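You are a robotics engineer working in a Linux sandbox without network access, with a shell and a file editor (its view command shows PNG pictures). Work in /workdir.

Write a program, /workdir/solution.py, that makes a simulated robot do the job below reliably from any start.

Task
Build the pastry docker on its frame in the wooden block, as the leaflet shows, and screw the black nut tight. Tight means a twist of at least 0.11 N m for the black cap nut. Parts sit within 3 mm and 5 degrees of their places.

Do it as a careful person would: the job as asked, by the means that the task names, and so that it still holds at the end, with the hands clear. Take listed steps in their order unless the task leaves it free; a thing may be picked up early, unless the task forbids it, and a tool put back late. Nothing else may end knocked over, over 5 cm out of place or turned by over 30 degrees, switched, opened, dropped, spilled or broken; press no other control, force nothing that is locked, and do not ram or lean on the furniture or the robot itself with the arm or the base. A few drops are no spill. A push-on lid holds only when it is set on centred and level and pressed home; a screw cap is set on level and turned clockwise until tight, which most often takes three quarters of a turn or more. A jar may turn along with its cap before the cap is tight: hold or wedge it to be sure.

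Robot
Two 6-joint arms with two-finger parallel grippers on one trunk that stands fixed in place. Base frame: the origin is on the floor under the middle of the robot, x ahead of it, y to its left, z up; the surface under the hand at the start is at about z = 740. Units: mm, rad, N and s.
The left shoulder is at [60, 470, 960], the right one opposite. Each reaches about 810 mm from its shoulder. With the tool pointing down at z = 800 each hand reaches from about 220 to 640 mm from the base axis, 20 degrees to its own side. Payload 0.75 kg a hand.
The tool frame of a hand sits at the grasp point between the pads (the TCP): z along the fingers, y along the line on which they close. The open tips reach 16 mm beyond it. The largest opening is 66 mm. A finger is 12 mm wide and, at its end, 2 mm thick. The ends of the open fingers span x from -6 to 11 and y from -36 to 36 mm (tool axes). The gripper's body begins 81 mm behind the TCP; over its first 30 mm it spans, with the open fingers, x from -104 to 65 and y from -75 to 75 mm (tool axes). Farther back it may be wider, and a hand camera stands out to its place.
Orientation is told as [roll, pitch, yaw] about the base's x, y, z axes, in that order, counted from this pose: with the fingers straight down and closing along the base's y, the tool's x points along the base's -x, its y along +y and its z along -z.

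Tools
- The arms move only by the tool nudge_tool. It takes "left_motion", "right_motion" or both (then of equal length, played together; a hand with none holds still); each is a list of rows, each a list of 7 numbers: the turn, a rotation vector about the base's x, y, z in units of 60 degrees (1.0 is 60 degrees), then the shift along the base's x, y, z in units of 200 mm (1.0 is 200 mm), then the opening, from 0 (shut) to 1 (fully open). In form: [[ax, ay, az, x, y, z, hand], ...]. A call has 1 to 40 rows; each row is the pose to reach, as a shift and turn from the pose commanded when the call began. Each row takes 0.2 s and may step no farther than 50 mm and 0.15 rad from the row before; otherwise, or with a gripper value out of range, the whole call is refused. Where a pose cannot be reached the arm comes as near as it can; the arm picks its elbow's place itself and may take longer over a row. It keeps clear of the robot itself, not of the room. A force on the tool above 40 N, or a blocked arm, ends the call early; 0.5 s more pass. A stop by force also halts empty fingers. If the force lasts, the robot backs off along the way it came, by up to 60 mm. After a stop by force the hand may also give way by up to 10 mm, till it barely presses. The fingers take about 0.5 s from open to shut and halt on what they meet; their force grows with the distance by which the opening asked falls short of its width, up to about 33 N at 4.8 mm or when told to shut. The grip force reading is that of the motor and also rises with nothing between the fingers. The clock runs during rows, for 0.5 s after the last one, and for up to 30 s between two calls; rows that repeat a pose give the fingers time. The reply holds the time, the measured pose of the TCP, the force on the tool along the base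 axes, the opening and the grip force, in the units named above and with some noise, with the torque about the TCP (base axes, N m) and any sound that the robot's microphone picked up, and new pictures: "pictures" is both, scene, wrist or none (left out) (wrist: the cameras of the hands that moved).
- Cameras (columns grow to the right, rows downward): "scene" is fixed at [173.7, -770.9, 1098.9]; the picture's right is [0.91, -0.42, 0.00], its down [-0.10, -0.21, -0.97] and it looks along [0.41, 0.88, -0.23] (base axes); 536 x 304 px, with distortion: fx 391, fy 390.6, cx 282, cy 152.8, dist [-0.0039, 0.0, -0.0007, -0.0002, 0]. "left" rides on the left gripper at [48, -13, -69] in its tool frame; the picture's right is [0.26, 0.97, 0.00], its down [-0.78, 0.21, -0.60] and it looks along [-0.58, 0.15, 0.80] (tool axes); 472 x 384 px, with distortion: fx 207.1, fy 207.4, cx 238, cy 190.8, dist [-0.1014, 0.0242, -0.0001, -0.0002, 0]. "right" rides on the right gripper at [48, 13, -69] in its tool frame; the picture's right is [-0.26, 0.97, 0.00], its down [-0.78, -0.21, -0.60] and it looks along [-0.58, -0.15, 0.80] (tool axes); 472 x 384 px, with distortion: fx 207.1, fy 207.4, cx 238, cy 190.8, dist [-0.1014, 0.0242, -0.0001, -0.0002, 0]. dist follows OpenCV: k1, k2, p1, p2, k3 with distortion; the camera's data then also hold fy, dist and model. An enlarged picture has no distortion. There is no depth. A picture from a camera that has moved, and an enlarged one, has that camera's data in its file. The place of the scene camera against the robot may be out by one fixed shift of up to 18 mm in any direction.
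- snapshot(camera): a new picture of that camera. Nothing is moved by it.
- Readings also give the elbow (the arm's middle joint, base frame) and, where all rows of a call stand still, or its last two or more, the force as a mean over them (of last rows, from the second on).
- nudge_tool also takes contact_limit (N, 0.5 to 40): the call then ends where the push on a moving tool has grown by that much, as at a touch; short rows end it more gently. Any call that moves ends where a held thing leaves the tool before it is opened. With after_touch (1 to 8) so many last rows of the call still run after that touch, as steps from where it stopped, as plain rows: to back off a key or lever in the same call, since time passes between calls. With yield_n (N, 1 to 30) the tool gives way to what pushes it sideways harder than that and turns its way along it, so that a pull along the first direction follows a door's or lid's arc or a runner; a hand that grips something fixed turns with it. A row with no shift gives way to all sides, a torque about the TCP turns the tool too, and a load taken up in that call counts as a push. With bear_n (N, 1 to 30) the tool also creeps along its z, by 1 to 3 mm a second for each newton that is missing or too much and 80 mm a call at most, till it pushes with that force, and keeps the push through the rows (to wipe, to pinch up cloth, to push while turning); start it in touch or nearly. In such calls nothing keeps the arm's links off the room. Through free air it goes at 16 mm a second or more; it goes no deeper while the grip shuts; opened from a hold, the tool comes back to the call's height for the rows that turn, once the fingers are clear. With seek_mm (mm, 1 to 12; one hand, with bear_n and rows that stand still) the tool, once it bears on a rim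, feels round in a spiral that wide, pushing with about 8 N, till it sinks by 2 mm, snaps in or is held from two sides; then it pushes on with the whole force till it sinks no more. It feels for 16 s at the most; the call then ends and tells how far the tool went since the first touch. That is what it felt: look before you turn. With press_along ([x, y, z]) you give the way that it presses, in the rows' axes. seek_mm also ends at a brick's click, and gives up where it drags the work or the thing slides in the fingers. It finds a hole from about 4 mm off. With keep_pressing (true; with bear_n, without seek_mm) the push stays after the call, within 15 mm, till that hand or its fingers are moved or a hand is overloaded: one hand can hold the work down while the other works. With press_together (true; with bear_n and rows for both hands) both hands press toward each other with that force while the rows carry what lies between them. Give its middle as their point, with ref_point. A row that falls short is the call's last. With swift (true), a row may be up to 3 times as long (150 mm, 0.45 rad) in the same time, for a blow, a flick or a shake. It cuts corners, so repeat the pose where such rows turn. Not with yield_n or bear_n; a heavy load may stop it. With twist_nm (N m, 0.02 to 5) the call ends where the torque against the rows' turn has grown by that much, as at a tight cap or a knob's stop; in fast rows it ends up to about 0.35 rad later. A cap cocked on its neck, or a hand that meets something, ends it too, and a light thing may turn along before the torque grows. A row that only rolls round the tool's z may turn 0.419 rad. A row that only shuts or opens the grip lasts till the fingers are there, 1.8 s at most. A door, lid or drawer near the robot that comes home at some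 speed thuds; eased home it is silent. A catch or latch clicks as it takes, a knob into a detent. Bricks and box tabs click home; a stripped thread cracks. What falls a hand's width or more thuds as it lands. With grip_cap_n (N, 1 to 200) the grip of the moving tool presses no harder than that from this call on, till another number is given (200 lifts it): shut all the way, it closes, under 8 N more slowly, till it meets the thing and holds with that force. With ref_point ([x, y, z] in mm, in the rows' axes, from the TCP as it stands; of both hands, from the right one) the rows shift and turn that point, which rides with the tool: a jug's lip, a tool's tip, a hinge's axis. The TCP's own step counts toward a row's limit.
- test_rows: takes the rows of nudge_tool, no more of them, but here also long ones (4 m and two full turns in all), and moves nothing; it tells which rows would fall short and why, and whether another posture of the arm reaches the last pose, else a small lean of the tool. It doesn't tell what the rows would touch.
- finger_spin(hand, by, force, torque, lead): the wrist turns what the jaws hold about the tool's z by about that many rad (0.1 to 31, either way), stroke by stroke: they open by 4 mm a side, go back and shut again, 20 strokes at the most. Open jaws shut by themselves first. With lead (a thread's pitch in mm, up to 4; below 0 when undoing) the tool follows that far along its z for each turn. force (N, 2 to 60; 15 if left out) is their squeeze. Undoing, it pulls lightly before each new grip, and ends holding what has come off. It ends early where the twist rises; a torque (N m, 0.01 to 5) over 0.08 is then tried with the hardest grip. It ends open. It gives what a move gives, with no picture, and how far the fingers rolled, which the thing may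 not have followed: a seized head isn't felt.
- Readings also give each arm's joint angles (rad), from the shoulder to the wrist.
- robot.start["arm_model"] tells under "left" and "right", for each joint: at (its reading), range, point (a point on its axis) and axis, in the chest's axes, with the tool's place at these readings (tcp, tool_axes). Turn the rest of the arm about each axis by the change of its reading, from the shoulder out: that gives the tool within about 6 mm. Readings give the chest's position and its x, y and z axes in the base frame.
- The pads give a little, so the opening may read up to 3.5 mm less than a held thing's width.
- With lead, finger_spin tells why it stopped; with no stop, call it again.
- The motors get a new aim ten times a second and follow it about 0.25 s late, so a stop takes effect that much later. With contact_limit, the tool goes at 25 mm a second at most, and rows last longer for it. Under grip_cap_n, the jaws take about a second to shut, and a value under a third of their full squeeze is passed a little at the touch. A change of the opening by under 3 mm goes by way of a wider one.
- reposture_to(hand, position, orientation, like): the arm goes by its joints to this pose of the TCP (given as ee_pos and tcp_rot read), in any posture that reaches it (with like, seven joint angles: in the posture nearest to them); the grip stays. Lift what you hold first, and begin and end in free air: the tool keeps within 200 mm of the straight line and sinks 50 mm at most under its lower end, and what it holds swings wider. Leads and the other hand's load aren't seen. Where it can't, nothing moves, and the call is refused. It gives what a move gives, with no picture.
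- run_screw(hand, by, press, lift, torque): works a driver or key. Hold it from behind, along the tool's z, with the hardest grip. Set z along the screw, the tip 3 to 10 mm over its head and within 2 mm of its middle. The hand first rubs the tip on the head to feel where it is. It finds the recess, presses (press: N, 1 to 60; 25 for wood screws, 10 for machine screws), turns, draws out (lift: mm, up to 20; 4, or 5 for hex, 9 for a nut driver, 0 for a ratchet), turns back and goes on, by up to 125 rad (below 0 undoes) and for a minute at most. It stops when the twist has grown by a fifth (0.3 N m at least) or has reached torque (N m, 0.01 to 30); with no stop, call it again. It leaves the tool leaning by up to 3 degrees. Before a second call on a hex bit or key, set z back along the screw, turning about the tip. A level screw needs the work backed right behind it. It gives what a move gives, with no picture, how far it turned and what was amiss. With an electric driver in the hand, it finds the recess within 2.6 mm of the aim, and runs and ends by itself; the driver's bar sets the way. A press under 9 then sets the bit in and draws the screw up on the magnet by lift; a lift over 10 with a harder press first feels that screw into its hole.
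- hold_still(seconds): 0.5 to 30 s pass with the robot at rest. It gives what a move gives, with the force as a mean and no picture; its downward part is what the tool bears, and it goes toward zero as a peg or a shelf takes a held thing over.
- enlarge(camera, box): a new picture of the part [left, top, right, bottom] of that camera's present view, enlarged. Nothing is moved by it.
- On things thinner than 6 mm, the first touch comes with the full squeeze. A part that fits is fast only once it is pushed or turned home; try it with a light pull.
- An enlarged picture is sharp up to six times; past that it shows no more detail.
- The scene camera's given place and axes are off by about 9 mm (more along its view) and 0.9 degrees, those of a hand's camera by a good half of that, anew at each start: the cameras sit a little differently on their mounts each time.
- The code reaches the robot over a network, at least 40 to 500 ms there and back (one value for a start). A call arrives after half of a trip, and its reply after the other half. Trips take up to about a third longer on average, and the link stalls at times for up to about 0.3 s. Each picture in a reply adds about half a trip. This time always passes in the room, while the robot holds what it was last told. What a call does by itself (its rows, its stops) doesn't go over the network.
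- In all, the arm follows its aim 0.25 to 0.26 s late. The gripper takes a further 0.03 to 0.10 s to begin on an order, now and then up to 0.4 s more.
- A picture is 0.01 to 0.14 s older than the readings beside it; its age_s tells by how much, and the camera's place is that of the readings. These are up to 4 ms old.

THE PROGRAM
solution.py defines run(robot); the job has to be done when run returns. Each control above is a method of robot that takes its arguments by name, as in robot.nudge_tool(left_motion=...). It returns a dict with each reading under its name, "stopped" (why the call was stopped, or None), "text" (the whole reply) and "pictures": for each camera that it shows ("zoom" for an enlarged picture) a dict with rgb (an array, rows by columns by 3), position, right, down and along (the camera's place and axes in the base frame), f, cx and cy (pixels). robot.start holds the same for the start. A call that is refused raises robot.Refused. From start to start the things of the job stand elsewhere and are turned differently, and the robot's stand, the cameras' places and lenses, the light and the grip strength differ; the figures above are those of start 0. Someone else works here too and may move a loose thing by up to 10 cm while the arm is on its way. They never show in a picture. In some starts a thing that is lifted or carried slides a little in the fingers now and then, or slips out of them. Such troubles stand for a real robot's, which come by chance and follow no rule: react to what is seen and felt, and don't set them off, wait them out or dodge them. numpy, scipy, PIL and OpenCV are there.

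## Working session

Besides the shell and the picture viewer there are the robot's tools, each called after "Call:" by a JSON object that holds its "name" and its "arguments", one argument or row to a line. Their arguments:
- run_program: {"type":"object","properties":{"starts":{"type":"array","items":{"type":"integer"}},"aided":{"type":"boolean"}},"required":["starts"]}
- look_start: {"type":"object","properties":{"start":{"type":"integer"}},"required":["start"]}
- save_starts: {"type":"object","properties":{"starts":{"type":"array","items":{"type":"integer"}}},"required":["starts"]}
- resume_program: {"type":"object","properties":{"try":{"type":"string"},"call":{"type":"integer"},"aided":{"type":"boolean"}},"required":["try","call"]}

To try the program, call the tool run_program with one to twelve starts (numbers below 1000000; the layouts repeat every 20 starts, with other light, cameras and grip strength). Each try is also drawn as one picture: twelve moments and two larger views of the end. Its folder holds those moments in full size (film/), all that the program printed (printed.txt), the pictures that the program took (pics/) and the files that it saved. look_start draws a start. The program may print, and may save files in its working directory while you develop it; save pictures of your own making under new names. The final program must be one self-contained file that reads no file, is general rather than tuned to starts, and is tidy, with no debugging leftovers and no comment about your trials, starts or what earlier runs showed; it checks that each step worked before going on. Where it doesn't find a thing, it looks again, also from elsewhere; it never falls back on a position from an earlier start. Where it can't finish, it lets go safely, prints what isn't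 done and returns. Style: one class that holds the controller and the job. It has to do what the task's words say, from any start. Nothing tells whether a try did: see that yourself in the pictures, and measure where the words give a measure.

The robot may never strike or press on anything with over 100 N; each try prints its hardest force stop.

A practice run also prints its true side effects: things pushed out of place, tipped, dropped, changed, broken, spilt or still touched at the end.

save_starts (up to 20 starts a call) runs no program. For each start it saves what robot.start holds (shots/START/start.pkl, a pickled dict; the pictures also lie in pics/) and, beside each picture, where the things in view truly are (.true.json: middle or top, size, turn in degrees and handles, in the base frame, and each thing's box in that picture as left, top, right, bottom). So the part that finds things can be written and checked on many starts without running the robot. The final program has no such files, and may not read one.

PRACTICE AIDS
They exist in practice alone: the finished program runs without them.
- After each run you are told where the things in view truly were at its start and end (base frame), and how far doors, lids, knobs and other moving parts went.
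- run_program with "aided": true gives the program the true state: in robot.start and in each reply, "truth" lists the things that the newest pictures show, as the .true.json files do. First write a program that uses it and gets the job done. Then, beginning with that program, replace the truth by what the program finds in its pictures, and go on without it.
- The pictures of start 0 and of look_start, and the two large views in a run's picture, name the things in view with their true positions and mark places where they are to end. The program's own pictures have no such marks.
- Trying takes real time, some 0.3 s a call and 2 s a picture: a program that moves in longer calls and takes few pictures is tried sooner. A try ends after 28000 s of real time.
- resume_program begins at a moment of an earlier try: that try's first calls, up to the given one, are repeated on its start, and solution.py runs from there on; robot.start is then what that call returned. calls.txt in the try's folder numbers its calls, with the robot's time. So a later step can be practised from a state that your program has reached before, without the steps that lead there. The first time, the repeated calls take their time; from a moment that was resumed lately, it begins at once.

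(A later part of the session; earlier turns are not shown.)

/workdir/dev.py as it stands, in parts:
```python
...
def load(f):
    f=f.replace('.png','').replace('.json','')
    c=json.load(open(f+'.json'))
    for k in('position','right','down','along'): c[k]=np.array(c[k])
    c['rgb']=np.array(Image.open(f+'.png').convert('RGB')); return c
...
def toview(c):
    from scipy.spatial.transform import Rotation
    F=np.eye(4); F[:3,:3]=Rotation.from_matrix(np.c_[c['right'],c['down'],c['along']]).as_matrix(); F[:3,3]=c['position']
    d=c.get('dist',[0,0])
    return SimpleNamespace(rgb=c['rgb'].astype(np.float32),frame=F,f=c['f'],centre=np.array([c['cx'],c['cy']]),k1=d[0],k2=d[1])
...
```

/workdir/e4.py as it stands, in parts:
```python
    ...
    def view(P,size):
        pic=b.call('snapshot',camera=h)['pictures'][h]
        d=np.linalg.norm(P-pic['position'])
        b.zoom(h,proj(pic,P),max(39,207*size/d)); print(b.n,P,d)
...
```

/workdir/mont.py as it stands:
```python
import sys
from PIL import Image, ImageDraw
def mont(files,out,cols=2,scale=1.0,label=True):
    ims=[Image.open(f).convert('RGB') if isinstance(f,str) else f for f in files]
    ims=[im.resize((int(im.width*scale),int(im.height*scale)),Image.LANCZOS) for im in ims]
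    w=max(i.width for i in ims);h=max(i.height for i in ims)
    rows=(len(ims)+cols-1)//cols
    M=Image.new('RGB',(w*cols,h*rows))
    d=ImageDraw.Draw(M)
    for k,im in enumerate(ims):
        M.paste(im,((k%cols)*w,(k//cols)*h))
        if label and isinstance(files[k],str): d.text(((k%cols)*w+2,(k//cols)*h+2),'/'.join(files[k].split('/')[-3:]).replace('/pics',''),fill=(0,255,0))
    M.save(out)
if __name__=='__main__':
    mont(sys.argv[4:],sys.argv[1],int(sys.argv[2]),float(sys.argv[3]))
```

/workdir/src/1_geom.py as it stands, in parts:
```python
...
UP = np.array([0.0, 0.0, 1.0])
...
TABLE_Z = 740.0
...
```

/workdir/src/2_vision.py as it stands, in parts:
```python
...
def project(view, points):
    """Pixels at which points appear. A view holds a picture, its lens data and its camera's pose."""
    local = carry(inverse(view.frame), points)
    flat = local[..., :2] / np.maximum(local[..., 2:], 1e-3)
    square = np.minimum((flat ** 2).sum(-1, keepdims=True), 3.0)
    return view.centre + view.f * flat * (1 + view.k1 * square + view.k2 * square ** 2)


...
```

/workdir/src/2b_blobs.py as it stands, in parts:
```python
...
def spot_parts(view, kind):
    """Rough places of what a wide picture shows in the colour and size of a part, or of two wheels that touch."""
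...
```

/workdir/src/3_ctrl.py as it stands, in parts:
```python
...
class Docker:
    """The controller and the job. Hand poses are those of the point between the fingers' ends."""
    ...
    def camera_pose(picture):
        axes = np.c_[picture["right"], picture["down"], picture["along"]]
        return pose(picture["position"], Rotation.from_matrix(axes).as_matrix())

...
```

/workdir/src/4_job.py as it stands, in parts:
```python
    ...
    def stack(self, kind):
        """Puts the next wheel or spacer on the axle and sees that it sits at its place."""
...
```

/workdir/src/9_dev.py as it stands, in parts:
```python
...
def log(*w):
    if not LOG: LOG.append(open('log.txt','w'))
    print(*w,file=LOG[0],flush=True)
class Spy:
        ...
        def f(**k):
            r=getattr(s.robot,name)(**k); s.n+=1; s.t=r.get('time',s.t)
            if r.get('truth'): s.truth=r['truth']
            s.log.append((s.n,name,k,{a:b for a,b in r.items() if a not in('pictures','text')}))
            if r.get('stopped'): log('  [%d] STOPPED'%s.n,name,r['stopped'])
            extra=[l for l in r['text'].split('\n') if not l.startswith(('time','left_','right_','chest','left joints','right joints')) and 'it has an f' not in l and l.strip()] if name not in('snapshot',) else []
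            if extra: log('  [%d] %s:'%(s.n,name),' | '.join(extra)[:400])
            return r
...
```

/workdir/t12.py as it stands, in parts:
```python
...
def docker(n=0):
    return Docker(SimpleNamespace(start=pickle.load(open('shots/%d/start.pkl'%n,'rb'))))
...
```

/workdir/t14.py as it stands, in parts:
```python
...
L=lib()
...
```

```bash
cd /workdir; cat src/2_vision.py src/3_ctrl.py
```

```text
# ---------------------------------------------------------------------------------------- pictures

def project(view, points):
    """Pixels at which points appear. A view holds a picture, its lens data and its camera's pose."""
    local = carry(inverse(view.frame), points)
    flat = local[..., :2] / np.maximum(local[..., 2:], 1e-3)
    square = np.minimum((flat ** 2).sum(-1, keepdims=True), 3.0)
    return view.centre + view.f * flat * (1 + view.k1 * square + view.k2 * square ** 2)


def rays(view, pixels):
    """Directions in the room that these pixels look along."""
    bent = (np.asarray(pixels, float) - view.centre) / view.f
    flat = bent
    for _ in range(8):
        square = (flat ** 2).sum(-1, keepdims=True)
        flat = bent / (1 + view.k1 * square + view.k2 * square ** 2)
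    return unit(np.concatenate([flat, np.ones_like(flat[..., :1])], -1) @ view.frame[:3, :3].T)


def on_level(view, pixels, height):
    """Where the rays through these pixels meet the level plane at that height."""
    eye, way = view.frame[:3, 3], rays(view, pixels)
    return eye + way * (height - eye[2]) / np.minimum(way[..., 2:], -0.05)


def arc(radius, height, angles):
    """Points of a level circle and their tangents."""
    cos, sin = np.cos(angles), np.sin(angles)
    return np.c_[radius * cos, radius * sin, 0 * cos + height], np.c_[-sin, cos, 0 * cos]


def flanks(low, high, eye, count):
    """The two outline edges of an upright cone between two (radius, height) pairs."""
    slope = (high[0] - low[0]) / (high[1] - low[1])
    spread = np.arccos(np.clip((low[0] + slope * (eye[2] - low[1])) / np.hypot(eye[0], eye[1]), -1, 1))
    angles = np.arctan2(eye[1], eye[0]) + np.array([spread, -spread])
    foot, head = arc(*low, angles)[0], arc(*high, angles)[0]
    points = foot[:, None] + (head - foot)[:, None] * np.linspace(0, 1, count)[:, None]
    return points.reshape(-1, 3), np.repeat((head - foot) * [[1], [-1]], count, axis=0)


def spikes(eye):
    """Outline of the outer half of a wheel's spikes, without what the hub hides."""
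    points, tangents = [], []
    for angle in np.arange(12) * PITCH:
        out = np.array([np.cos(angle), np.sin(angle), 0.0])
        spike = pose([0, 0, 5], np.c_[np.cross(UP, out), UP, out])
        local = carry(inverse(spike), eye)
        facing = np.arctan2(local[1], local[0]) + np.pi * (local[2] > 25.5)
        sides, end = flanks((2.38, 20.5), (1.45, 24.7), local, 4), arc(1.28, 25.5, facing + np.array([-0.4, 0, 0.4]))
        points.append(carry(spike, np.r_[sides[0], end[0]]))
        tangents.append(np.r_[sides[1], end[1] * (1 if local[2] > 25.5 else -1)] @ spike[:3, :3].T)
    points, tangents = np.concatenate(points), np.concatenate(tangents)
    at_top = points + (eye - points) * (10 - points[:, 2:]) / (eye[2] - points[:, 2:])
    free = np.hypot(at_top[:, 0], at_top[:, 1]) > 16.2
    return points[free], tangents[free]


def dome(eye, angles):
    """Points and tangents where the line of sight grazes the nut's dome."""
    out, along = arc(1, 0, angles)
    rise = np.arctan2(10 - out @ eye, eye[2] - 15)
    rise = np.clip(rise if eye[2] > 0 else rise + np.pi, 0.835, 1.172)
    return out * 18.3 * np.cos(rise)[:, None] + np.outer(18.3 * np.sin(rise) - 0.57, UP), along


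def finger_edges():
    """Outline of the open fingers, from the middle between their ends."""
    points, tangents = [], []
    for side in (1, -1):
        for start, way in (((5.05, 34.68, 0), (4.16, 8.6, -20)), ((5.05, 33, 0), (-10.1, 0, 0)),
                           ((-5.05, 33, 0), (-7.75, 2.12, -25))):
            points.append((np.array(start) + np.outer(np.linspace(0.1, 0.9, 12), way)) * [1, side, 1])
            tangents.append(np.tile(np.multiply(way, [side, 1, side]) * (1 if way[0] < 0 else -1), (12, 1)))
    return np.concatenate(points), np.concatenate(tangents)


def outline(kind, eye):
    """A thing's edges as seen from the eye: points, tangents, and which are outer edges."""
    near = np.arctan2(eye[1], eye[0])
    far, half, full = near + np.pi, np.linspace(-1, 1, 30), np.arange(30) * np.pi / 15
    if kind == "wheel":
        outer, inner = [spikes(eye)], [arc(15.6, 10, far + 1.3 * half), arc(4.26, 10, full)]
    elif kind == "spacer":
        outer = [arc(9.1, 10, far + 0.8 * half), arc(9.5, 0.4, near + 1.35 * half), flanks((9.5, 1), (9.5, 9), eye, 8)]
        inner = [arc(4.26, 10, full)]
    elif kind == "nut" and eye[2] < 0:
        rims = [dome(eye, near + 1.2 * half), arc(12.54, 0, far + 1.2 * half)]
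        outer = [(points, -tangents) for points, tangents in rims] + [flanks((12.6, 1), (12.6, 10), eye, 15)]
        inner = [arc(2.9, 0.9, full)]
    elif kind == "nut":
        outer = [dome(eye, far + 1.2 * half), arc(12.54, 0, near + 1.2 * half), arc(12.24, 11.42, near + 1.3 * half),
                 flanks((12.6, 1), (12.6, 10), eye, 15)]
        inner = []
    elif kind == "fingers":
        outer, inner = [finger_edges()], []
    elif kind == "collar":
        outer, inner = [arc(9, 0, far + np.sign(half) * 0.5 + 2.6 * half)], []
    else:
        outer = []
        inner = [flanks((2.95, -10.6), (2.95, -2), eye, 16), arc(1.97, 0, full),
                 arc(2.95, -11.1, near + 1.2 * half[::2])]
    points, tangents = (np.concatenate(column) for column in zip(*(outer + inner)))
    return points, tangents, np.arange(len(points)) < sum(len(edge[0]) for edge in outer)


def traced(view, kind, frame):
    """A posed thing's edge points, their pixels, their outward normals in space and in the picture."""
    eye = view.frame[:3, 3]
    points, tangents, outer = outline(kind, carry(inverse(frame), eye))
    points = carry(frame, points)
    normals = np.cross(points - eye, tangents @ frame[:3, :3].T)
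    across = normals @ view.frame[:3, :2]
    size = np.maximum(np.linalg.norm(across, axis=1, keepdims=True), 1e-9)
    return points, project(view, points), normals / size, across / size, outer


def search_outline(view, kind, guesses, slack):
    """Slides each guessed pose across the picture by up to slack, to where it meets most edges.

    Gives the poses so found, the best first."""
    eye = view.frame[:3, 3]
    per_mm = view.f / max(carry(inverse(view.frame), guesses[0][:3, 3])[2], 80)
    cell = max(1.0, per_mm * (0.2 if kind == "tip" else 0.4))
    small = cv2.resize(cv2.GaussianBlur(view.rgb, (0, 0), cell), None, fx=1 / cell, fy=1 / cell)
    reach = int(slack * per_mm / cell) + 1
    pad = 2 * reach + 1
    slopes = np.stack([cv2.Sobel(small, -1, 1, 0), cv2.Sobel(small, -1, 0, 1)]) / 8
    slopes = np.pad(slopes, ((0, 0), (pad, pad), (pad, pad), (0, 0)))
    tinted, cap = slopes @ np.float32(TINT[kind]), 0.03 * view.rgb.mean()
    plain = slopes[..., 0 if kind != "wheel" else 1]
    found = []
    for guess in guesses:
        _, pixels, _, across, outer = traced(view, kind, guess)
        total = np.zeros((pad, pad), np.float32)
        corners = np.round((pixels + 0.5) / cell - 0.5).astype(int) + pad - reach
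        for (u, v), (nu, nv), is_outer in zip(corners, np.float32(across), outer):
            window = (tinted if is_outer else plain)[:, max(v, 0):v + pad, max(u, 0):u + pad]
            if window.shape[1:] == total.shape:
                slope = window[0] * nu + window[1] * nv
                total += np.clip(-slope if is_outer else np.abs(slope), 0, cap)
        v, u = np.unravel_index(total.argmax(), total.shape)
        middle = guess[:3, 3]
        way = rays(view, project(view, middle) + (np.array([u, v]) - reach) * cell)
        axes = swing(unit(middle - eye), way) @ guess[:3, :3]
        found.append((total[v, u] / len(pixels), pose(eye + way * np.linalg.norm(middle - eye), axes)))
    return [frame for _, frame in sorted(found, key=lambda entry: -entry[0])]


def edge_offsets(image, tint, pixels, across, outer, reach):
    """How far along its normal the picture's edge lies from each pixel, and how clear it is (0 to 1)."""
    steps = np.arange(-reach - 1, reach + 1.01, 0.5)
    beside = across[:, ::-1] * [1, -1]
    spots = (pixels[:, None, None] + across[:, None, None] * steps[:, None, None]
             + beside[:, None, None] * np.array([[-1.5], [0.0], [1.5]]))
    colours = np.stack([map_coordinates(image[..., c], [spots[..., 1], spots[..., 0]], order=1,
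                                        mode="nearest").mean(2) for c in range(3)], -1)
    change, steps = colours[:, 2:] - colours[:, :-2], steps[1:-1]
    strength = np.where(outer[:, None], -change @ np.array(tint), np.linalg.norm(change, axis=2) / 1.5)
    peak = np.clip((strength * np.exp(-0.7 * (steps / reach) ** 2)).argmax(1), 1, len(steps) - 2)
    before, top, after = (strength[np.arange(len(peak)), peak + k] for k in (-1, 0, 1))
    inside = ((pixels > 2) & (pixels < np.array(image.shape[1::-1]) - 3)).all(1)
    valid = inside & (top >= before) & (top >= after) & (top > 0)
    offsets = steps[peak] + valid * 0.25 * (before - after) / np.minimum(before - 2 * top + after, -1e-6)
    return offsets, valid * top ** 2 / (top ** 2 + (0.015 * image.mean()) ** 2)


def fit_outline(view, kind, frame, prior, spread):
    """Refines a pose on the picture's edges, held to the prior within spread (mm, rad).

    Gives the pose and the share of the outline that lies on a clear edge."""
    image = cv2.GaussianBlur(view.rgb, (0, 0), 0.9)
    hold = np.repeat(1 / np.array(spread, float) ** 2, 3)
    coarse = 2.2 if kind == "nut" else 1.0
    for reach in coarse * np.array([9, 7, 5, 4, 3, 3, 2.5]):
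        points, pixels, normals, across, outer = traced(view, kind, frame)
        offsets, clear = edge_offsets(image, TINT[kind], pixels, across, outer, reach)
        scale = view.f / carry(inverse(view.frame), points)[:, 2:]
        slopes = scale * np.c_[normals, np.cross(points - frame[:3, 3], normals)]
        to_prior, step = gap(frame, prior), np.zeros(6)
        to_prior[3:] = turn_of(swing(frame[:3, 2], prior[:3, 2]))
        for _ in range(5):
            weighted = slopes.T * clear / (1 + ((offsets - slopes @ step) / (0.3 * reach)) ** 2)
            step = np.linalg.solve(weighted @ slopes + np.diag(hold), weighted @ offsets + hold * to_prior)
        frame = pose(frame[:3, 3] + step[:3], turn(step[3:]) @ frame[:3, :3])
    misses = offsets - slopes @ step
    return frame, float(np.mean(clear * (np.abs(misses) < 1.3 * coarse)))


def locate(view, kind, guesses, slack, spread):
    """Finds a thing near one of its guessed poses in an enlarged picture. Gives its pose and the fit's score."""
    if kind == "nut":
        view = SimpleNamespace(**{**vars(view), "rgb": np.sqrt(255 * view.rgb)})
    eye = view.frame[:3, 3]
    depths = np.linspace(-0.18, 0.18, 13) if kind == "fingers" else (-0.06, -0.03, 0.0, 0.03, 0.06)
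    starts = search_outline(view, kind, [shifted(guess, (guess[:3, 3] - eye) * depth)
                                         for guess in guesses for depth in depths], slack)
    fits = [fit_outline(view, kind, start, max(guesses, key=lambda guess: guess[:3, 2] @ start[:3, 2]), spread)
            for start in starts[:3] + guesses[:1]]
    return max(fits, key=lambda fit: fit[1])


def any_spin(kind, frame):
    """Guesses for a thing of which it is not known how it is turned about its axis."""
    return [frame @ pose(0, turn(UP * PITCH * k / 6)) for k in range(6 if kind == "wheel" else 1)]


def resting_poses(kind, place, eye):
    """Guesses, in groups, for a spacer or nut at a place: upright, on its side, and for a nut on its dome."""
    axes = [axis for axis in arc(1, 0, np.arange(20) * np.pi / 10)[0] if kind == "nut" or axis @ (eye - place) > 0]
    on_side = [pose(place + UP * WIDTH[kind] / 2 - axis * HEIGHT[kind] / 2, swing(UP, axis)) for axis in axes]
    return [[pose(place)], on_side] + [[pose(place + UP * HEIGHT[kind], TOOL_DOWN)]] * (kind == "nut")

# ------------------------------------------------------------------------------------------- robot

class Docker:
    """The controller and the job. Hand poses are those of the point between the fingers' ends."""

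    def __init__(self, robot):
        self.robot = robot
        self.reading = robot.start
        self.arms = [self.new_arm(name) for name in ("left", "right")]
        self.builder, self.helper = self.arms
        self.working = None
        self.spotted, self.rejected = [], []
        self.tip = self.handle = None
        self.level = 0

    # ---- arms

    def new_arm(self, name):
        """The model of an arm and its camera, not yet calibrated."""
        start = self.robot.start
        model, lens = start["arm_model"][name], start["pictures"][name]
        chest = pose(start["chest position"], np.array(start["chest axes"]).T)
        tool = pose(model["tcp"], Rotation.from_matrix(np.array(model["tool_axes"]).T).as_matrix())
        arm = SimpleNamespace(
            name=name, lens=lens, home=chest @ tool @ pose(FINGERTIPS), home_joints=np.array(model["at"])[JOINTS],
            points=carry(chest, model["point"])[JOINTS], axes=unit(np.array(model["axis"])[JOINTS] @ chest[:3, :3].T),
            offsets=np.zeros(6), camera_twist=np.zeros(3), things=[], calibrated=False,
            aim=None, push=np.zeros(6), extra_lag=np.zeros((2, 6)), opening=FULL_OPENING)
        arm.shoulder, arm.joints = arm.points[1], arm.home_joints
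        arm.wrist = carry(inverse(arm.home), arm.points[4])
        arm.nominal_mount = inverse(self.read_pose(arm)) @ self.camera_pose(lens)
        arm.mount = arm.nominal_mount
        return arm

    def read_pose(self, arm):
        axes = Rotation.from_euler("xyz", self.reading[arm.name + "_tcp_rot"]).as_matrix() @ TOOL_DOWN
        return pose(self.reading[arm.name + "_ee_pos"], axes) @ pose(FINGERTIPS)

    def take(self, reading):
        """Keeps a reply as the present state of the arms."""
        self.reading = reading
        for arm in self.arms:
            arm.joints = solve_joints(arm, self.read_pose(arm), np.array(reading[arm.name + "_joint angles"])[JOINTS])

    def hand(self, arm, joints=None):
        """Where the hand truly is, as far as the calibration tells."""
        return chain(arm, (arm.joints if joints is None else joints) + arm.offsets)[0]

    def heading_to(self, arm, point):
        return np.arctan2(point[1] - arm.shoulder[1], point[0] - arm.shoulder[0])

    def lag(self, arm, joints, push):
        """How far each joint's aim has to lead it: by its sag, and by its friction the way it is pushed."""
        reach = np.linalg.norm((chain(arm, joints)[0][:3, 3] - arm.shoulder)[:2])
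        sag = np.array([0, -3.8e-5 * reach, -0.010, 0, -0.001, 0])
        return sag + push * FRICTION + (arm.extra_lag[0] * (1 - push) + arm.extra_lag[1] * (1 + push)) / 2

    def regain_aim(self, arm):
        """Gives the arm a known aim at its present place; all rows are counted from the aim."""
        arm.push = np.zeros(6)
        arm.aim = chain(arm, arm.joints + self.lag(arm, arm.joints, arm.push))[0] @ pose(-FINGERTIPS)
        angles = Rotation.from_matrix(arm.aim[:3, :3] @ TOOL_DOWN).as_euler("xyz")
        self.take(self.robot.reposture_to(hand=arm.name, position=arm.aim[:3, 3].tolist(), orientation=angles.tolist(),
                                          like=list(self.reading[arm.name + "_joint angles"])))

    def send(self, arm, aims, **options):
        """Plays tool aims as rows. Tells whether they ended early."""
        for first in range(0, len(aims), 40):
            batch, rows = aims[first:first + 40], []
            for aim in batch:
                change = gap(arm.aim, aim)
                rows.append([*(change[3:] / (60 * DEG)), *(change[:3] / 200), arm.opening / FULL_OPENING])
            self.take(self.robot.nudge_tool(**{arm.name + "_motion": np.array(rows).tolist()}, **options))
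            arm.aim = batch[-1]
            strayed = np.linalg.norm(gap(self.read_pose(arm), arm.aim @ pose(FINGERTIPS))[:3]) > 40
            if self.reading["stopped"] or strayed or "out of reach" in self.reading["text"]:
                self.regain_aim(arm)
                return True
        return False

    def glide(self, arm, *goals, pace=26.0, free=True, **options):
        """Moves the hand along straight lines through the goals, at about pace mm a row.

        Each joint's aim leads it by its lag. In free air, what is then missed improves the lags."""
        if arm.opening == 0 and not self.holding(arm):
            self.set_opening(arm, FULL_OPENING)
        start, path = self.hand(arm), []
        for goal in goals:
            change = gap(start, goal)
            count = int(max(np.linalg.norm(change[:3]), 250 * np.linalg.norm(change[3:])) / pace) + 1
            path += [between(start, goal, k / count) for k in range(1, count + 1)]
            start = goal
        last = path[-2] if len(path) > 1 else self.hand(arm)
        path[-1:] = [between(last, start, share) for share in (0.65, 0.92, 1.0)]
        joints, aims = arm.joints, [arm.aim]
        for step in path:
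            wanted = solve_joints(arm, within_reach(arm, step), joints + arm.offsets) - arm.offsets
            arm.push, joints = np.clip(arm.push + (wanted - joints) / 0.0005, -1, 1), wanted
            aim = chain(arm, joints + self.lag(arm, joints, arm.push))[0] @ pose(-FINGERTIPS)
            count = int((np.linalg.norm(gap(aims[-1], aim).reshape(2, 3), axis=1) / (48, 0.14)).max()) + 1
            aims += [between(aims[-1], aim, k / count) for k in range(1, count + 1)]
        stopped = self.send(arm, aims[1:], **options)
        if free and not stopped:
            shares = np.array([1 - arm.push, 1 + arm.push]) / 2
            arm.extra_lag = np.clip(arm.extra_lag + 0.2 * shares * (joints - arm.joints), -0.015, 0.015)
        return stopped

    def settle(self, arm, goal, within, tries=5):
        """Glides to a pose and corrects until the hand is within (across, in height) mm of it."""
        for _ in range(tries):
            self.glide(arm, goal)
            miss = gap(self.hand(arm), goal)
            self.note("settle", miss[:3], miss[3:] / DEG)
            if np.hypot(miss[0], miss[1]) < within[0] and abs(miss[2]) < within[1]:
                return True
        return False

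    def holding(self, arm):
        """Whether the shut fingers hold a part, and not nothing or the thin axle."""
        return arm.opening == 0 and self.reading[arm.name + "_grip_width"] > 12

    def set_opening(self, arm, opening, **options):
        """Opens or shuts the fingers. Gives the width that they come to."""
        arm.opening = float(np.clip(opening, 0, FULL_OPENING))
        self.send(arm, [arm.aim] * 2, **options)
        return self.reading[arm.name + "_grip_width"]

    # ---- cameras

    @staticmethod
    def camera_pose(picture):
        axes = np.c_[picture["right"], picture["down"], picture["along"]]
        return pose(picture["position"], Rotation.from_matrix(axes).as_matrix())

    def camera(self, arm, joints=None):
        return self.hand(arm, joints) @ pose(0, turn(arm.camera_twist)) @ arm.mount

    def as_view(self, arm, picture, joints):
        bend = picture.get("dist", (0.0, 0.0))
        return SimpleNamespace(rgb=np.float32(picture["rgb"]), frame=self.camera(arm, joints), joints=joints,
                               f=picture["f"], centre=np.array([picture["cx"], picture["cy"]]), k1=bend[0], k2=bend[1])

    def look(self, arm, point=None, radius=None):
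        """A picture of the hand's camera: all of it, or enlarged to show radius mm around a point."""
        if point is None:
            picture = self.robot.snapshot(camera=arm.name)["pictures"][arm.name]
        else:
            whole = self.as_view(arm, arm.lens, arm.joints)
            size = np.array(whole.rgb.shape[1::-1])
            pixels = project(whole, point + radius * np.r_[whole.frame[:3, :2].T, -whole.frame[:3, :2].T])
            half = size * np.clip((np.ptp(pixels, axis=0) / size).max(), 1 / 6, 0.9) / 2
            middle = np.clip(project(whole, point), half, size - half)
            box = np.r_[middle - half, middle + half].round().astype(int).tolist()
            picture = self.robot.enlarge(camera=arm.name, box=box)["pictures"]["zoom"]
        read = self.camera_pose(picture) @ inverse(arm.nominal_mount)
        return self.as_view(arm, picture, solve_joints(arm, read, arm.joints))

    def find_camera(self, arm):
        """Measures how the camera sits on its mount, by the open fingers that it sees."""
        hand = self.hand(arm)
        view = self.look(arm, hand[:3, 3], 45)
        fingers, score = locate(view, "fingers", [hand], 14, (20, 0.002))
        self.seen(view, "fingers", fingers, score)
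        if score > GOOD_FIT["fingers"]:
            arm.mount = shifted(arm.mount, -carry(inverse(hand), fingers[:3, 3]))
        return score > GOOD_FIT["fingers"]

    def viewpoint(self, arm, point, distance, heading=None, lean=LEAN):
        """A hand pose from which the camera sees a point at that distance, clear of the fingers."""
        axes = leaning(self.heading_to(arm, point) if heading is None else heading, lean)
        sight_line = distance * unit(np.array([-0.25, -arm.mount[1, 3] / distance, 1]))
        return pose(point - axes @ (arm.mount[:3, 3] + sight_line), axes)

    def note(self, *words):
        pass

    def seen(self, view, kind, frame, score):
        pass

    def measure(self, arm, kind, guesses, slack, spread=(20, 0.01)):
        """Enlarges a thing near its guessed poses. Gives the joint angles and its pose before the camera, or None."""
        middle = carry(guesses[0], [0, 0, HEIGHT.get(kind, -10) / 2])
        view = self.look(arm, middle, WIDTH.get(kind, 18) / 2 + slack + 4)
        frame, score = locate(view, kind, guesses, slack, spread)
        self.seen(view, kind, frame, score)
        return (view.joints, inverse(view.frame) @ frame) if score > GOOD_FIT[kind] else None

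    def placed(self, arm, found):
        """The pose in the room of what was measured."""
        return self.camera(arm, found[0]) @ found[1]

    def sight(self, arm, thing, slack):
        """Measures a resting thing anew and lets that improve the calibration. Tells whether it was there."""
        spread = (20, 0.15 if thing.kind == "wheel" else 0.01)
        guesses = [thing.frame] if thing.sightings and slack < 8 else any_spin(thing.kind, thing.frame)
        found = self.measure(arm, thing.kind, guesses, slack, spread)
        if found is None:
            return False
        frame = self.placed(arm, found)
        if arm.calibrated and np.linalg.norm(gap(thing.frame, frame)[:3]) > 4:
            thing.sightings = []
        if not arm.calibrated or tilt_of(frame) < 2 * DEG:
            if not thing.sightings:
                arm.things.append(SimpleNamespace(kind=thing.kind, sightings=thing.sightings))
            thing.sightings.append(found)
            if thing.kind == "wheel" or len(thing.sightings) > 1:
                self.calibrate(arm)
        thing.frame = self.placed(arm, found)
        return True

    def calibrate(self, arm):
        """Fits the joints' offsets and the camera's twist so that things seen stay put and wheels lie level."""
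        usual = DEG * np.array([0.1, 2, 2, 4, 4, 4, 0.5, 0.5, 0.5])

        def misses(values):
            arm.offsets, arm.camera_twist = values[:6], values[6:]
            found = [values / usual]
            for thing in arm.things:
                frames = np.array([self.placed(arm, found) for found in thing.sightings])
                if len(frames) > 1:
                    found.append((frames[:, :3, 3] - frames[:, :3, 3].mean(0)) / (0.35, 0.35, 0.5))
                if len(frames) and thing.kind == "wheel":
                    spins = wrapped(np.array([spin_of(frame) - spin_of(frames[0]) for frame in frames]), PITCH)
                    found += [frames[:, :2, 2] / (0.15 * DEG), (spins - spins.mean()) / (0.25 * DEG)]
            return np.concatenate([np.ravel(miss) for miss in found])

        fit = least_squares(misses, np.r_[arm.offsets, arm.camera_twist], x_scale=usual, loss="soft_l1",
                            f_scale=2.0, ftol=1e-3, max_nfev=25)
        arm.offsets, arm.camera_twist = fit.x[:6], fit.x[6:]
        self.note("calibration", fit.x / DEG, "rms", float(np.sqrt(np.mean(fit.fun ** 2))))
```

```bash
cd /workdir; sed -n 1,12p runs/028_start3/calls.txt | cut -c1-150; grep -n 'snapshot' runs/028_start3/calls.txt | sed -n 1,30p | cut -c1-100; ls runs/028_start3/pics | grep png | tr '\n' ' '; cat t25.py
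```

```text
1 1.4 s reposture_to
2 2.2 s reposture_to
3 5.7 s nudge_tool
4 5.9 s enlarge
5 7.6 s nudge_tool
6 7.7 s snapshot
7 8.2 s enlarge
8 11.0 s nudge_tool
9 11.1 s enlarge
10 15.3 s nudge_tool
11 15.4 s enlarge
12 20.7 s nudge_tool
6:6 7.7 s snapshot
30:30 55.6 s snapshot
35:35 65.2 s snapshot
48:48 91.8 s snapshot
50:50 95.7 s snapshot
55:55 102.3 s snapshot
57:57 106.5 s snapshot
77:77 144.9 s snapshot
79:79 149.0 s snapshot
81:81 152.8 s snapshot
83:83 156.8 s snapshot
85:85 160.9 s snapshot
87:87 167.0 s snapshot
89:89 171.3 s snapshot
91:91 175.2 s snapshot
94:94 182.8 s snapshot
96:96 187.0 s snapshot
98:98 190.9 s snapshot
100:100 194.9 s snapshot
102:102 198.9 s snapshot
104:104 205.0 s snapshot
106:106 209.1 s snapshot
108:108 213.2 s snapshot
111:111 223.0 s snapshot
113:113 227.1 s snapshot
115:115 231.1 s snapshot
117:117 235.1 s snapshot
119:119 239.1 s snapshot
121:121 245.1 s snapshot
123:123 249.2 s snapshot
000_left.png 000_right.png 000_scene.png 005_zoom.png 007_right.png 008_zoom.png 011_zoom.png 013_zoom.png 016_zoom.png 018_zoom.png 021_zoom.png 022_zoom.png 025_zoom.png 027_zoom.png 030_zoom.png 032_zoom.png 035_zoom.png 037_right.png 042_zoom.png 044_left.png 045_zoom.png 048_zoom.png 050_zoom.png 053_zoom.png 055_zoom.png 058_zoom.png 061_left.png 063_left.png 066_zoom.png 067_zoom.png 069_left.png 072_left.png 073_zoom.png 077_zoom.png 081_zoom.png 096_left.png 099_left.png 101_left.png 103_left.png 106_left.png 108_left.png 111_left.png 113_left.png 117_right.png 119_right.png 121_right.png 124_right.png 126_right.png 128_right.png 131_right.png 133_right.png 137_left.png 139_left.png 141_left.png 144_left.png 146_left.png 148_left.png 151_left.png 153_left.png 155_left.png 159_right.png 161_right.png 163_right.png 166_right.png 168_right.png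 170_right.png 172_right.png 175_right.png from t12 import *
from PIL import Image
d=docker(8)
for D,p,cam in (('runs/024_start3',(700,136,745.),'left'),('runs/024_start0',(681,-134,745.),'right')):
  a=d.arms[cam=='right']
  for f in sorted(glob.glob(D+'/pics/*_%s.png'%cam))[4:]:
    if int(f.split('/')[-1][:3])<62: continue
    j=json.load(open(f[:-3]+'json')); im=Image.open(f).convert('RGB'); rgb=np.float32(im)
    v=SimpleNamespace(rgb=rgb,frame=Docker.camera_pose(j),f=j['f'],centre=np.array([j['cx'],j['cy']]),k1=j['dist'][0],k2=j['dist'][1])
    print(f[-13:-4],[q[:2].round().astype(int).tolist() for q in spot_parts(v,'wheel') if d.reaches(a,q,FAR_REACH)],end=' ')
  print()
a=d.arms[0]
for r in (700,720,730,735,740,745):
    p=d.around(a,r,27*DEG,TABLE_Z+3); F=within_reach(a,pose(p,leaning(d.heading_to(a,p),LEAN))); print(r,np.degrees(np.arccos(-F[2,2])).round(1),end='; ')
```

```bash
cd /workdir; cd runs/028_start3/pics; python ../../../mont.py /workdir/m.png 3 1 096_left.png 099_left.png 108_left.png 111_left.png 113_left.png 151_left.png; cat ../../../t26.py
```

```text
from t14 import *
O=dict(L); exec(open('src_021/2b_blobs.py').read(),O)
print(len(V))
for name,S in (('old',O),('new',L)):
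    M,F=bench('wheel',S['spot_parts'],step=2)
    for g_ in ((1.08,1,.86),(.88,1,1.12)): bench('wheel',S['spot_parts'],g_,5)
sheet(F[::max(1,len(F)//18)][:18])
```

View /workdir/m.png

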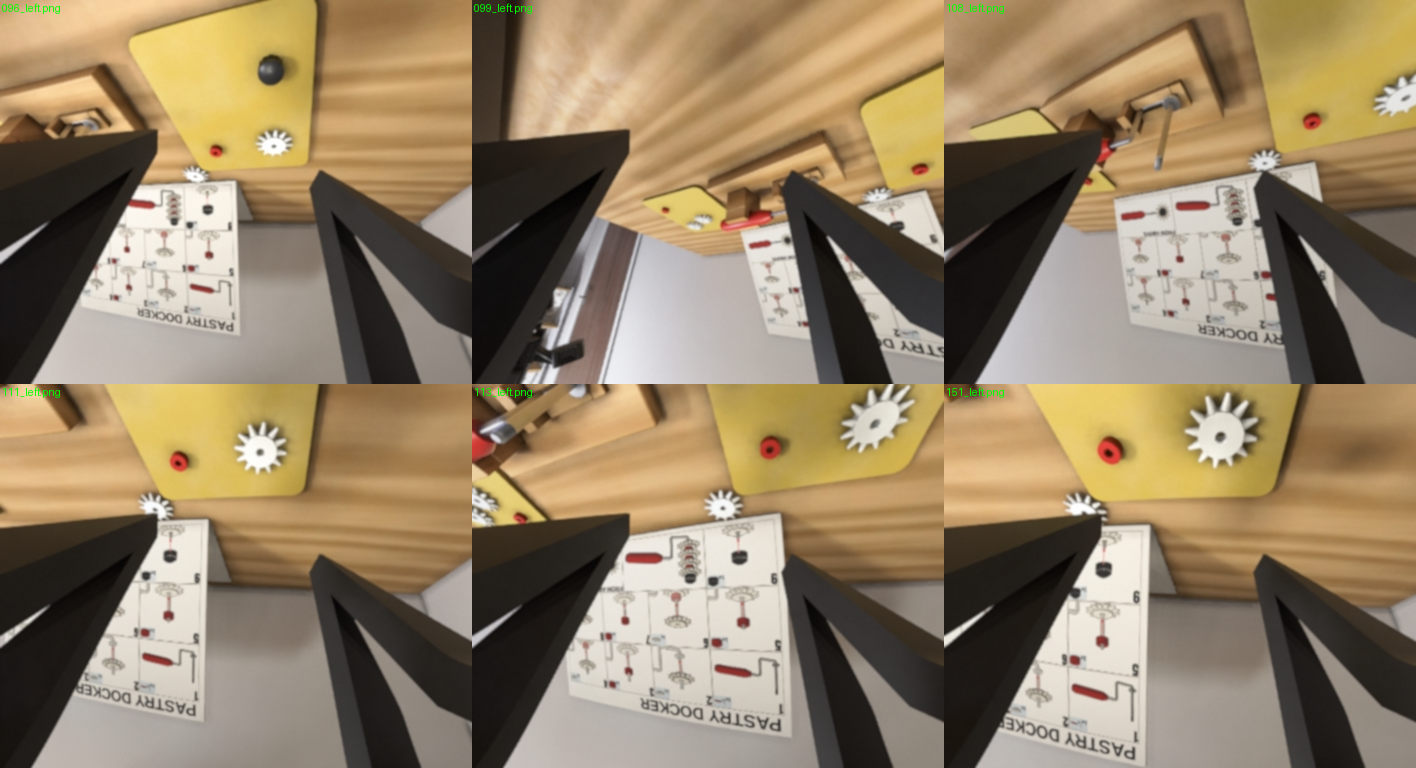

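```bash
cd /workdir; cat t12.py; cat t14.py | head -50; cat > t27.py <<'E'
from t12 import *
from PIL import Image
d=docker(3); a=d.arms[0]
def V(f):
    j=json.load(open(f[:-3]+'json')); rgb=np.float32(Image.open(f).convert('RGB'))
    return SimpleNamespace(rgb=rgb,frame=Docker.camera_pose(j),f=j['f'],centre=np.array([j['cx'],j['cy']]),k1=j['dist'][0],k2=j['dist'][1])
v=V('runs/028_start3/pics/113_left.png')
rgb = cv2.GaussianBlur(v.rgb, (0, 0), 0.6)
red, green, blue = np.log(np.moveaxis(rgb / np.percentile(rgb[..., 0], 75), -1, 0) + 0.04)
cue=blue - red + np.minimum(blue + 0.9, 0)
ims=[cue]+[cv2.morphologyEx(cue, cv2.MORPH_OPEN, cv2.getStructuringElement(cv2.MORPH_ELLIPSE, (s, s))) for s in (5,7,9,11)]
im=np.hstack([cv2.resize(np.uint8(np.clip((c[85:165,210:290]+0.9)*255,0,255)),None,fx=3,fy=3,interpolation=0) for c in ims])
cv2.imwrite('m.png',im)
print(spot_parts(v,'wheel'))
E
python t27.py
```

```text
from dev import *
import sys
sys.path.insert(0,'.')
g={}
for f in ('src/1_geom.py','src/2_vision.py','src/2b_blobs.py','src/3_ctrl.py','src/4_job.py'):
    pass
exec(''.join(open(f).read() for f in ('src/1_geom.py','src/2_vision.py','src/2b_blobs.py','src/3_ctrl.py','src/4_job.py')),g)
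globals().update(g)
def docker(n=0):
    return Docker(SimpleNamespace(start=pickle.load(open('shots/%d/start.pkl'%n,'rb'))))
if __name__=='__main__':
    d=docker(); a=d.arms[0]
    for r in (250,300,350,400,450,500,550,600,650):
        p=d.around(a,r,40*DEG,TABLE_Z+5); h=d.heading_to(a,p); out=[]
        for F in (pose(p,leaning(h,LEAN)),pose(p+UP*40,leaning(h,LEAN)),pose(p+UP*150,leaning(h,LEAN)),d.viewpoint(a,p,190),d.viewpoint(a,p,280),d.viewpoint(a,p,150,h,30*DEG)):
            J=a.home_joints.copy(); S=d.hand(a)
            for s in np.linspace(0,1,30): J=solve_joints(a,within_reach(a,between(S,F,s)),J)
            out.append(J[[2,3,4]])
        print(r,*out)
    for n in range(20):
        T={}
        for f in glob.glob('shots/%d/pics/*.true.json'%n):
            t=json.load(open(f)); t=t if isinstance(t,list) else t.get('things',t)
            for x in t: T[(x['name'],tuple(x['centre']))]=x
        dd=docker(n)
        rs=[min(np.linalg.norm(np.array(c[:2])-a.shoulder[:2]) for a in dd.arms) for (nm,c) in T if any(k in nm for k in('wheel','spacer','nut'))]
        print(n,len(rs),np.round(sorted(rs)), dd.arms[0].shoulder, [(c) for nm,c in T if 'block' in nm])
from dev import *
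import sys,time
L=lib()
OLD=dict(L); exec(open('v/old_blobs.py').read(),OLD)
C=pickle.load(open('v/cases.pkl','rb'))
V=[(f,toview(load(f)),t) for f,t in C if '016_start5' not in f and '016_start8' not in f and '019_' not in f]
def bench(kind,spot,gain=(1,1,1),step=1):
    hit=miss=false=0; M=[];F=[]; t0=time.time()
    for f,v,T in V[::step]:
        v=SimpleNamespace(**{**vars(v),'rgb':np.float32(np.clip(v.rgb*gain,0,255))})
        found=[p for p in spot(v,kind) if p[0]>250 and min(np.hypot(p[0]-60,abs(p[1])-470),999)<690]
        ts=[np.array(t['centre']) for t in T if kind in t['name']]; eye=v.frame[:3,3]
        off=lambda c,p:np.linalg.norm(np.cross(c-eye,L['unit'](p-eye)))/np.linalg.norm(c-eye)
        for p in found:
            if not any(off(c,p)<.16 for c in ts+[np.array([536,65,z]) for z in (790,820,850)]): false+=1; F.append((f,L['project'](v,p)))
        for c in ts:
            if c[2]>765: continue
            u=L['project'](v,c); loc=L['carry'](L['inverse'](v.frame),c)
            if loc[2]<0 or np.linalg.norm(loc)>380 or not(90<u[0]<400 and 50<u[1]<115 or 195<u[0]<275 and 50<u[1]<200): continue
            if any(off(c,p)<.16 for p in found): hit+=1
            else: miss+=1; M.append((f,u))
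    print(kind,gain,'hit',hit,'miss',miss,'false',false,'ms',round(1000*(time.time()-t0)/len(V[::step]))); return M,F
def sheet(items,out='v/a.png',n=36):
    ims=[]
    for f,u in items[:n]:
        im=Image.open(f).convert('RGB').crop((int(u[0]-60),int(u[1]-60),int(u[0]+60),int(u[1]+60))).resize((200,200)); a=np.array(im); cv2.putText(a,f[5:].replace('/pics','').replace('start','')[:-4],(2,12),0,.42,(0,255,0)); ims.append(a)
    while len(ims)%6: ims.append(np.zeros((200,200,3),'uint8'))
    Image.fromarray(np.concatenate([np.concatenate(ims[i:i+6],1) for i in range(0,len(ims),6)])).save(out)
if __name__=='__main__':
    A=[]; print(len(V))
    for k in ('nut','spacer','wheel'):
        M,F=bench(k,L['spot_parts']); A+=M[:6]+F[::max(1,len(F)//9)][:9]
        for g_ in ((1.08,1,.86),(.88,1,1.12),(.65,.65,.65)): bench(k,L['spot_parts'],g_,3)
    sheet(A)
[array([621.27, 291.36, 745.  ]), array([531.64, -64.62, 745.  ]), array([546.86, -94.57, 745.  ])]
```

View /workdir/m.png

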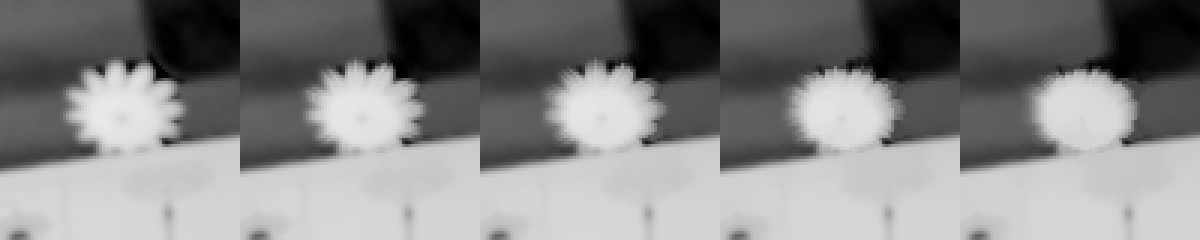

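```bash
cd /workdir; cat > t28.py <<'E'
from t14 import *
from scipy.ndimage import maximum_filter
globals().update({k:L[k] for k in ('project','TABLE_Z','UP','carry','inverse','unit')})
def rings(view, thr=0.03, full=False):
    rgb = view.rgb
    red, green, blue = np.log(np.moveaxis(rgb / np.percentile(rgb[..., 0], 75), -1, 0) + 0.04)
    cue = np.clip(blue - red + np.minimum(blue + 0.9, 0), -0.9, 0)
    steps = np.arange(-330, 330, 1.5)
    table = np.stack(np.broadcast_arrays(*(view.frame[0, 3] + steps, view.frame[1, 3] + steps[:, None]), TABLE_Z + 5), -1)
    above = cv2.remap(np.float32(cue), np.float32(project(view, table)), None, cv2.INTER_LINEAR, borderValue=-0.9)
    span = np.arange(-27, 28, 1.5)
    radius, angle = np.hypot(span, span[:, None]), np.arctan2(span, span[:, None])
    ring = (np.abs(radius - 21) < 4) / np.sum(np.abs(radius - 21) < 4)
    hub = (radius < 14) / np.sum(radius < 14)
    score = np.hypot(*(cv2.filter2D(above, -1, ring * wave(12 * angle)) for wave in (np.cos, np.sin)))
    white = cv2.filter2D(above, -1, hub) - cv2.filter2D(above, -1, ring)
    ok = (score == maximum_filter(score, 25)) & (score > thr)
    if full: return table[ok], score[ok], white[ok], cv2.filter2D(above, -1, hub)[ok]
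    return list(table[ok & (white>0.05)] - 5 * UP)
if __name__=='__main__':
    P=[];N=[]
    for f,v,T in V[::2]:
        ts=[np.array(t['centre']) for t in T if 'wheel' in t['name']]; eye=v.frame[:3,3]
        off=lambda c,p:np.linalg.norm(np.cross(c-eye,L['unit'](p-eye)))/np.linalg.norm(c-eye)
        for p,s,w,h in zip(*rings(v,0.015,True)):
            if not(p[0]>250 and np.hypot(p[0]-60,abs(p[1])-470)<765): continue
            (P if any(off(c,p)<.16 for c in ts+[np.array([536,65,z]) for z in (790,820,850)]) else N).append((s,w,h))
    P=np.array(P);N=np.array(N); print(len(P),len(N))
    for thr in (.015,.02,.03,.04,.05):
      for w in (0.05,0.1,0.15): print(thr,w,[( ((A[:,0]>thr)&(A[:,1]>w)).sum(), ((A[:,0]>thr)&(A[:,1]>w)&(A[:,2]>-.3)).sum()) for A in (P,N)])
    for f in '096 099 108 111 113 151 153 155'.split():
        v=toview(load('runs/028_start3/pics/%s_left.png'%f))
        print(f,[(p[:2].round().tolist(),round(float(s),3),round(float(w),2),round(float(h),2)) for p,s,w,h in zip(*rings(v,0.015,True)) if np.hypot(p[0]-700,p[1]-135)<50])
E
python t28.py
```

```text
1207 2368
0.015 0.05 [(np.int64(405), np.int64(318)), (np.int64(421), np.int64(70))]
0.015 0.1 [(np.int64(354), np.int64(304)), (np.int64(186), np.int64(41))]
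0.015 0.15 [(np.int64(284), np.int64(256)), (np.int64(101), np.int64(24))]
0.02 0.05 [(np.int64(371), np.int64(311)), (np.int64(189), np.int64(37))]
0.02 0.1 [(np.int64(335), np.int64(297)), (np.int64(108), np.int64(20))]
0.02 0.15 [(np.int64(271), np.int64(251)), (np.int64(66), np.int64(13))]
0.03 0.05 [(np.int64(312), np.int64(284)), (np.int64(20), np.int64(10))]
0.03 0.1 [(np.int64(296), np.int64(278)), (np.int64(11), np.int64(8))]
0.03 0.15 [(np.int64(243), np.int64(236)), (np.int64(6), np.int64(4))]
0.04 0.05 [(np.int64(263), np.int64(254)), (np.int64(2), np.int64(2))]
0.04 0.1 [(np.int64(259), np.int64(252)), (np.int64(2), np.int64(2))]
0.04 0.15 [(np.int64(226), np.int64(222)), (np.int64(2), np.int64(2))]
0.05 0.05 [(np.int64(248), np.int64(241)), (np.int64(0), np.int64(0))]
0.05 0.1 [(np.int64(248), np.int64(241)), (np.int64(0), np.int64(0))]
0.05 0.15 [(np.int64(220), np.int64(216)), (np.int64(0), np.int64(0))]
096 []
099 []
108 [([708.0, 145.0], 0.022, 0.19, -0.02), ([666.0, 153.0], 0.019, -0.0, -0.66)]
111 [([708.0, 125.0], 0.03, 0.19, -0.02), ([679.0, 159.0], 0.022, -0.14, -0.82)]
113 [([707.0, 133.0], 0.044, 0.14, -0.01), ([665.0, 148.0], 0.024, -0.03, -0.67)]
151 [([709.0, 124.0], 0.045, 0.24, -0.16), ([736.0, 125.0], 0.028, -0.25, -0.77), ([673.0, 149.0], 0.028, -0.11, -0.77)]
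153 [([736.0, 101.0], 0.022, -0.06, -0.31), ([704.0, 132.0], 0.082, 0.16, -0.01), ([668.0, 156.0], 0.032, -0.1, -0.78), ([719.0, 177.0], 0.03, -0.21, -0.63)]
155 [([706.0, 134.0], 0.076, 0.15, -0.04), ([675.0, 167.0], 0.033, -0.14, -0.88), ([720.0, 178.0], 0.031, -0.19, -0.62)]
```

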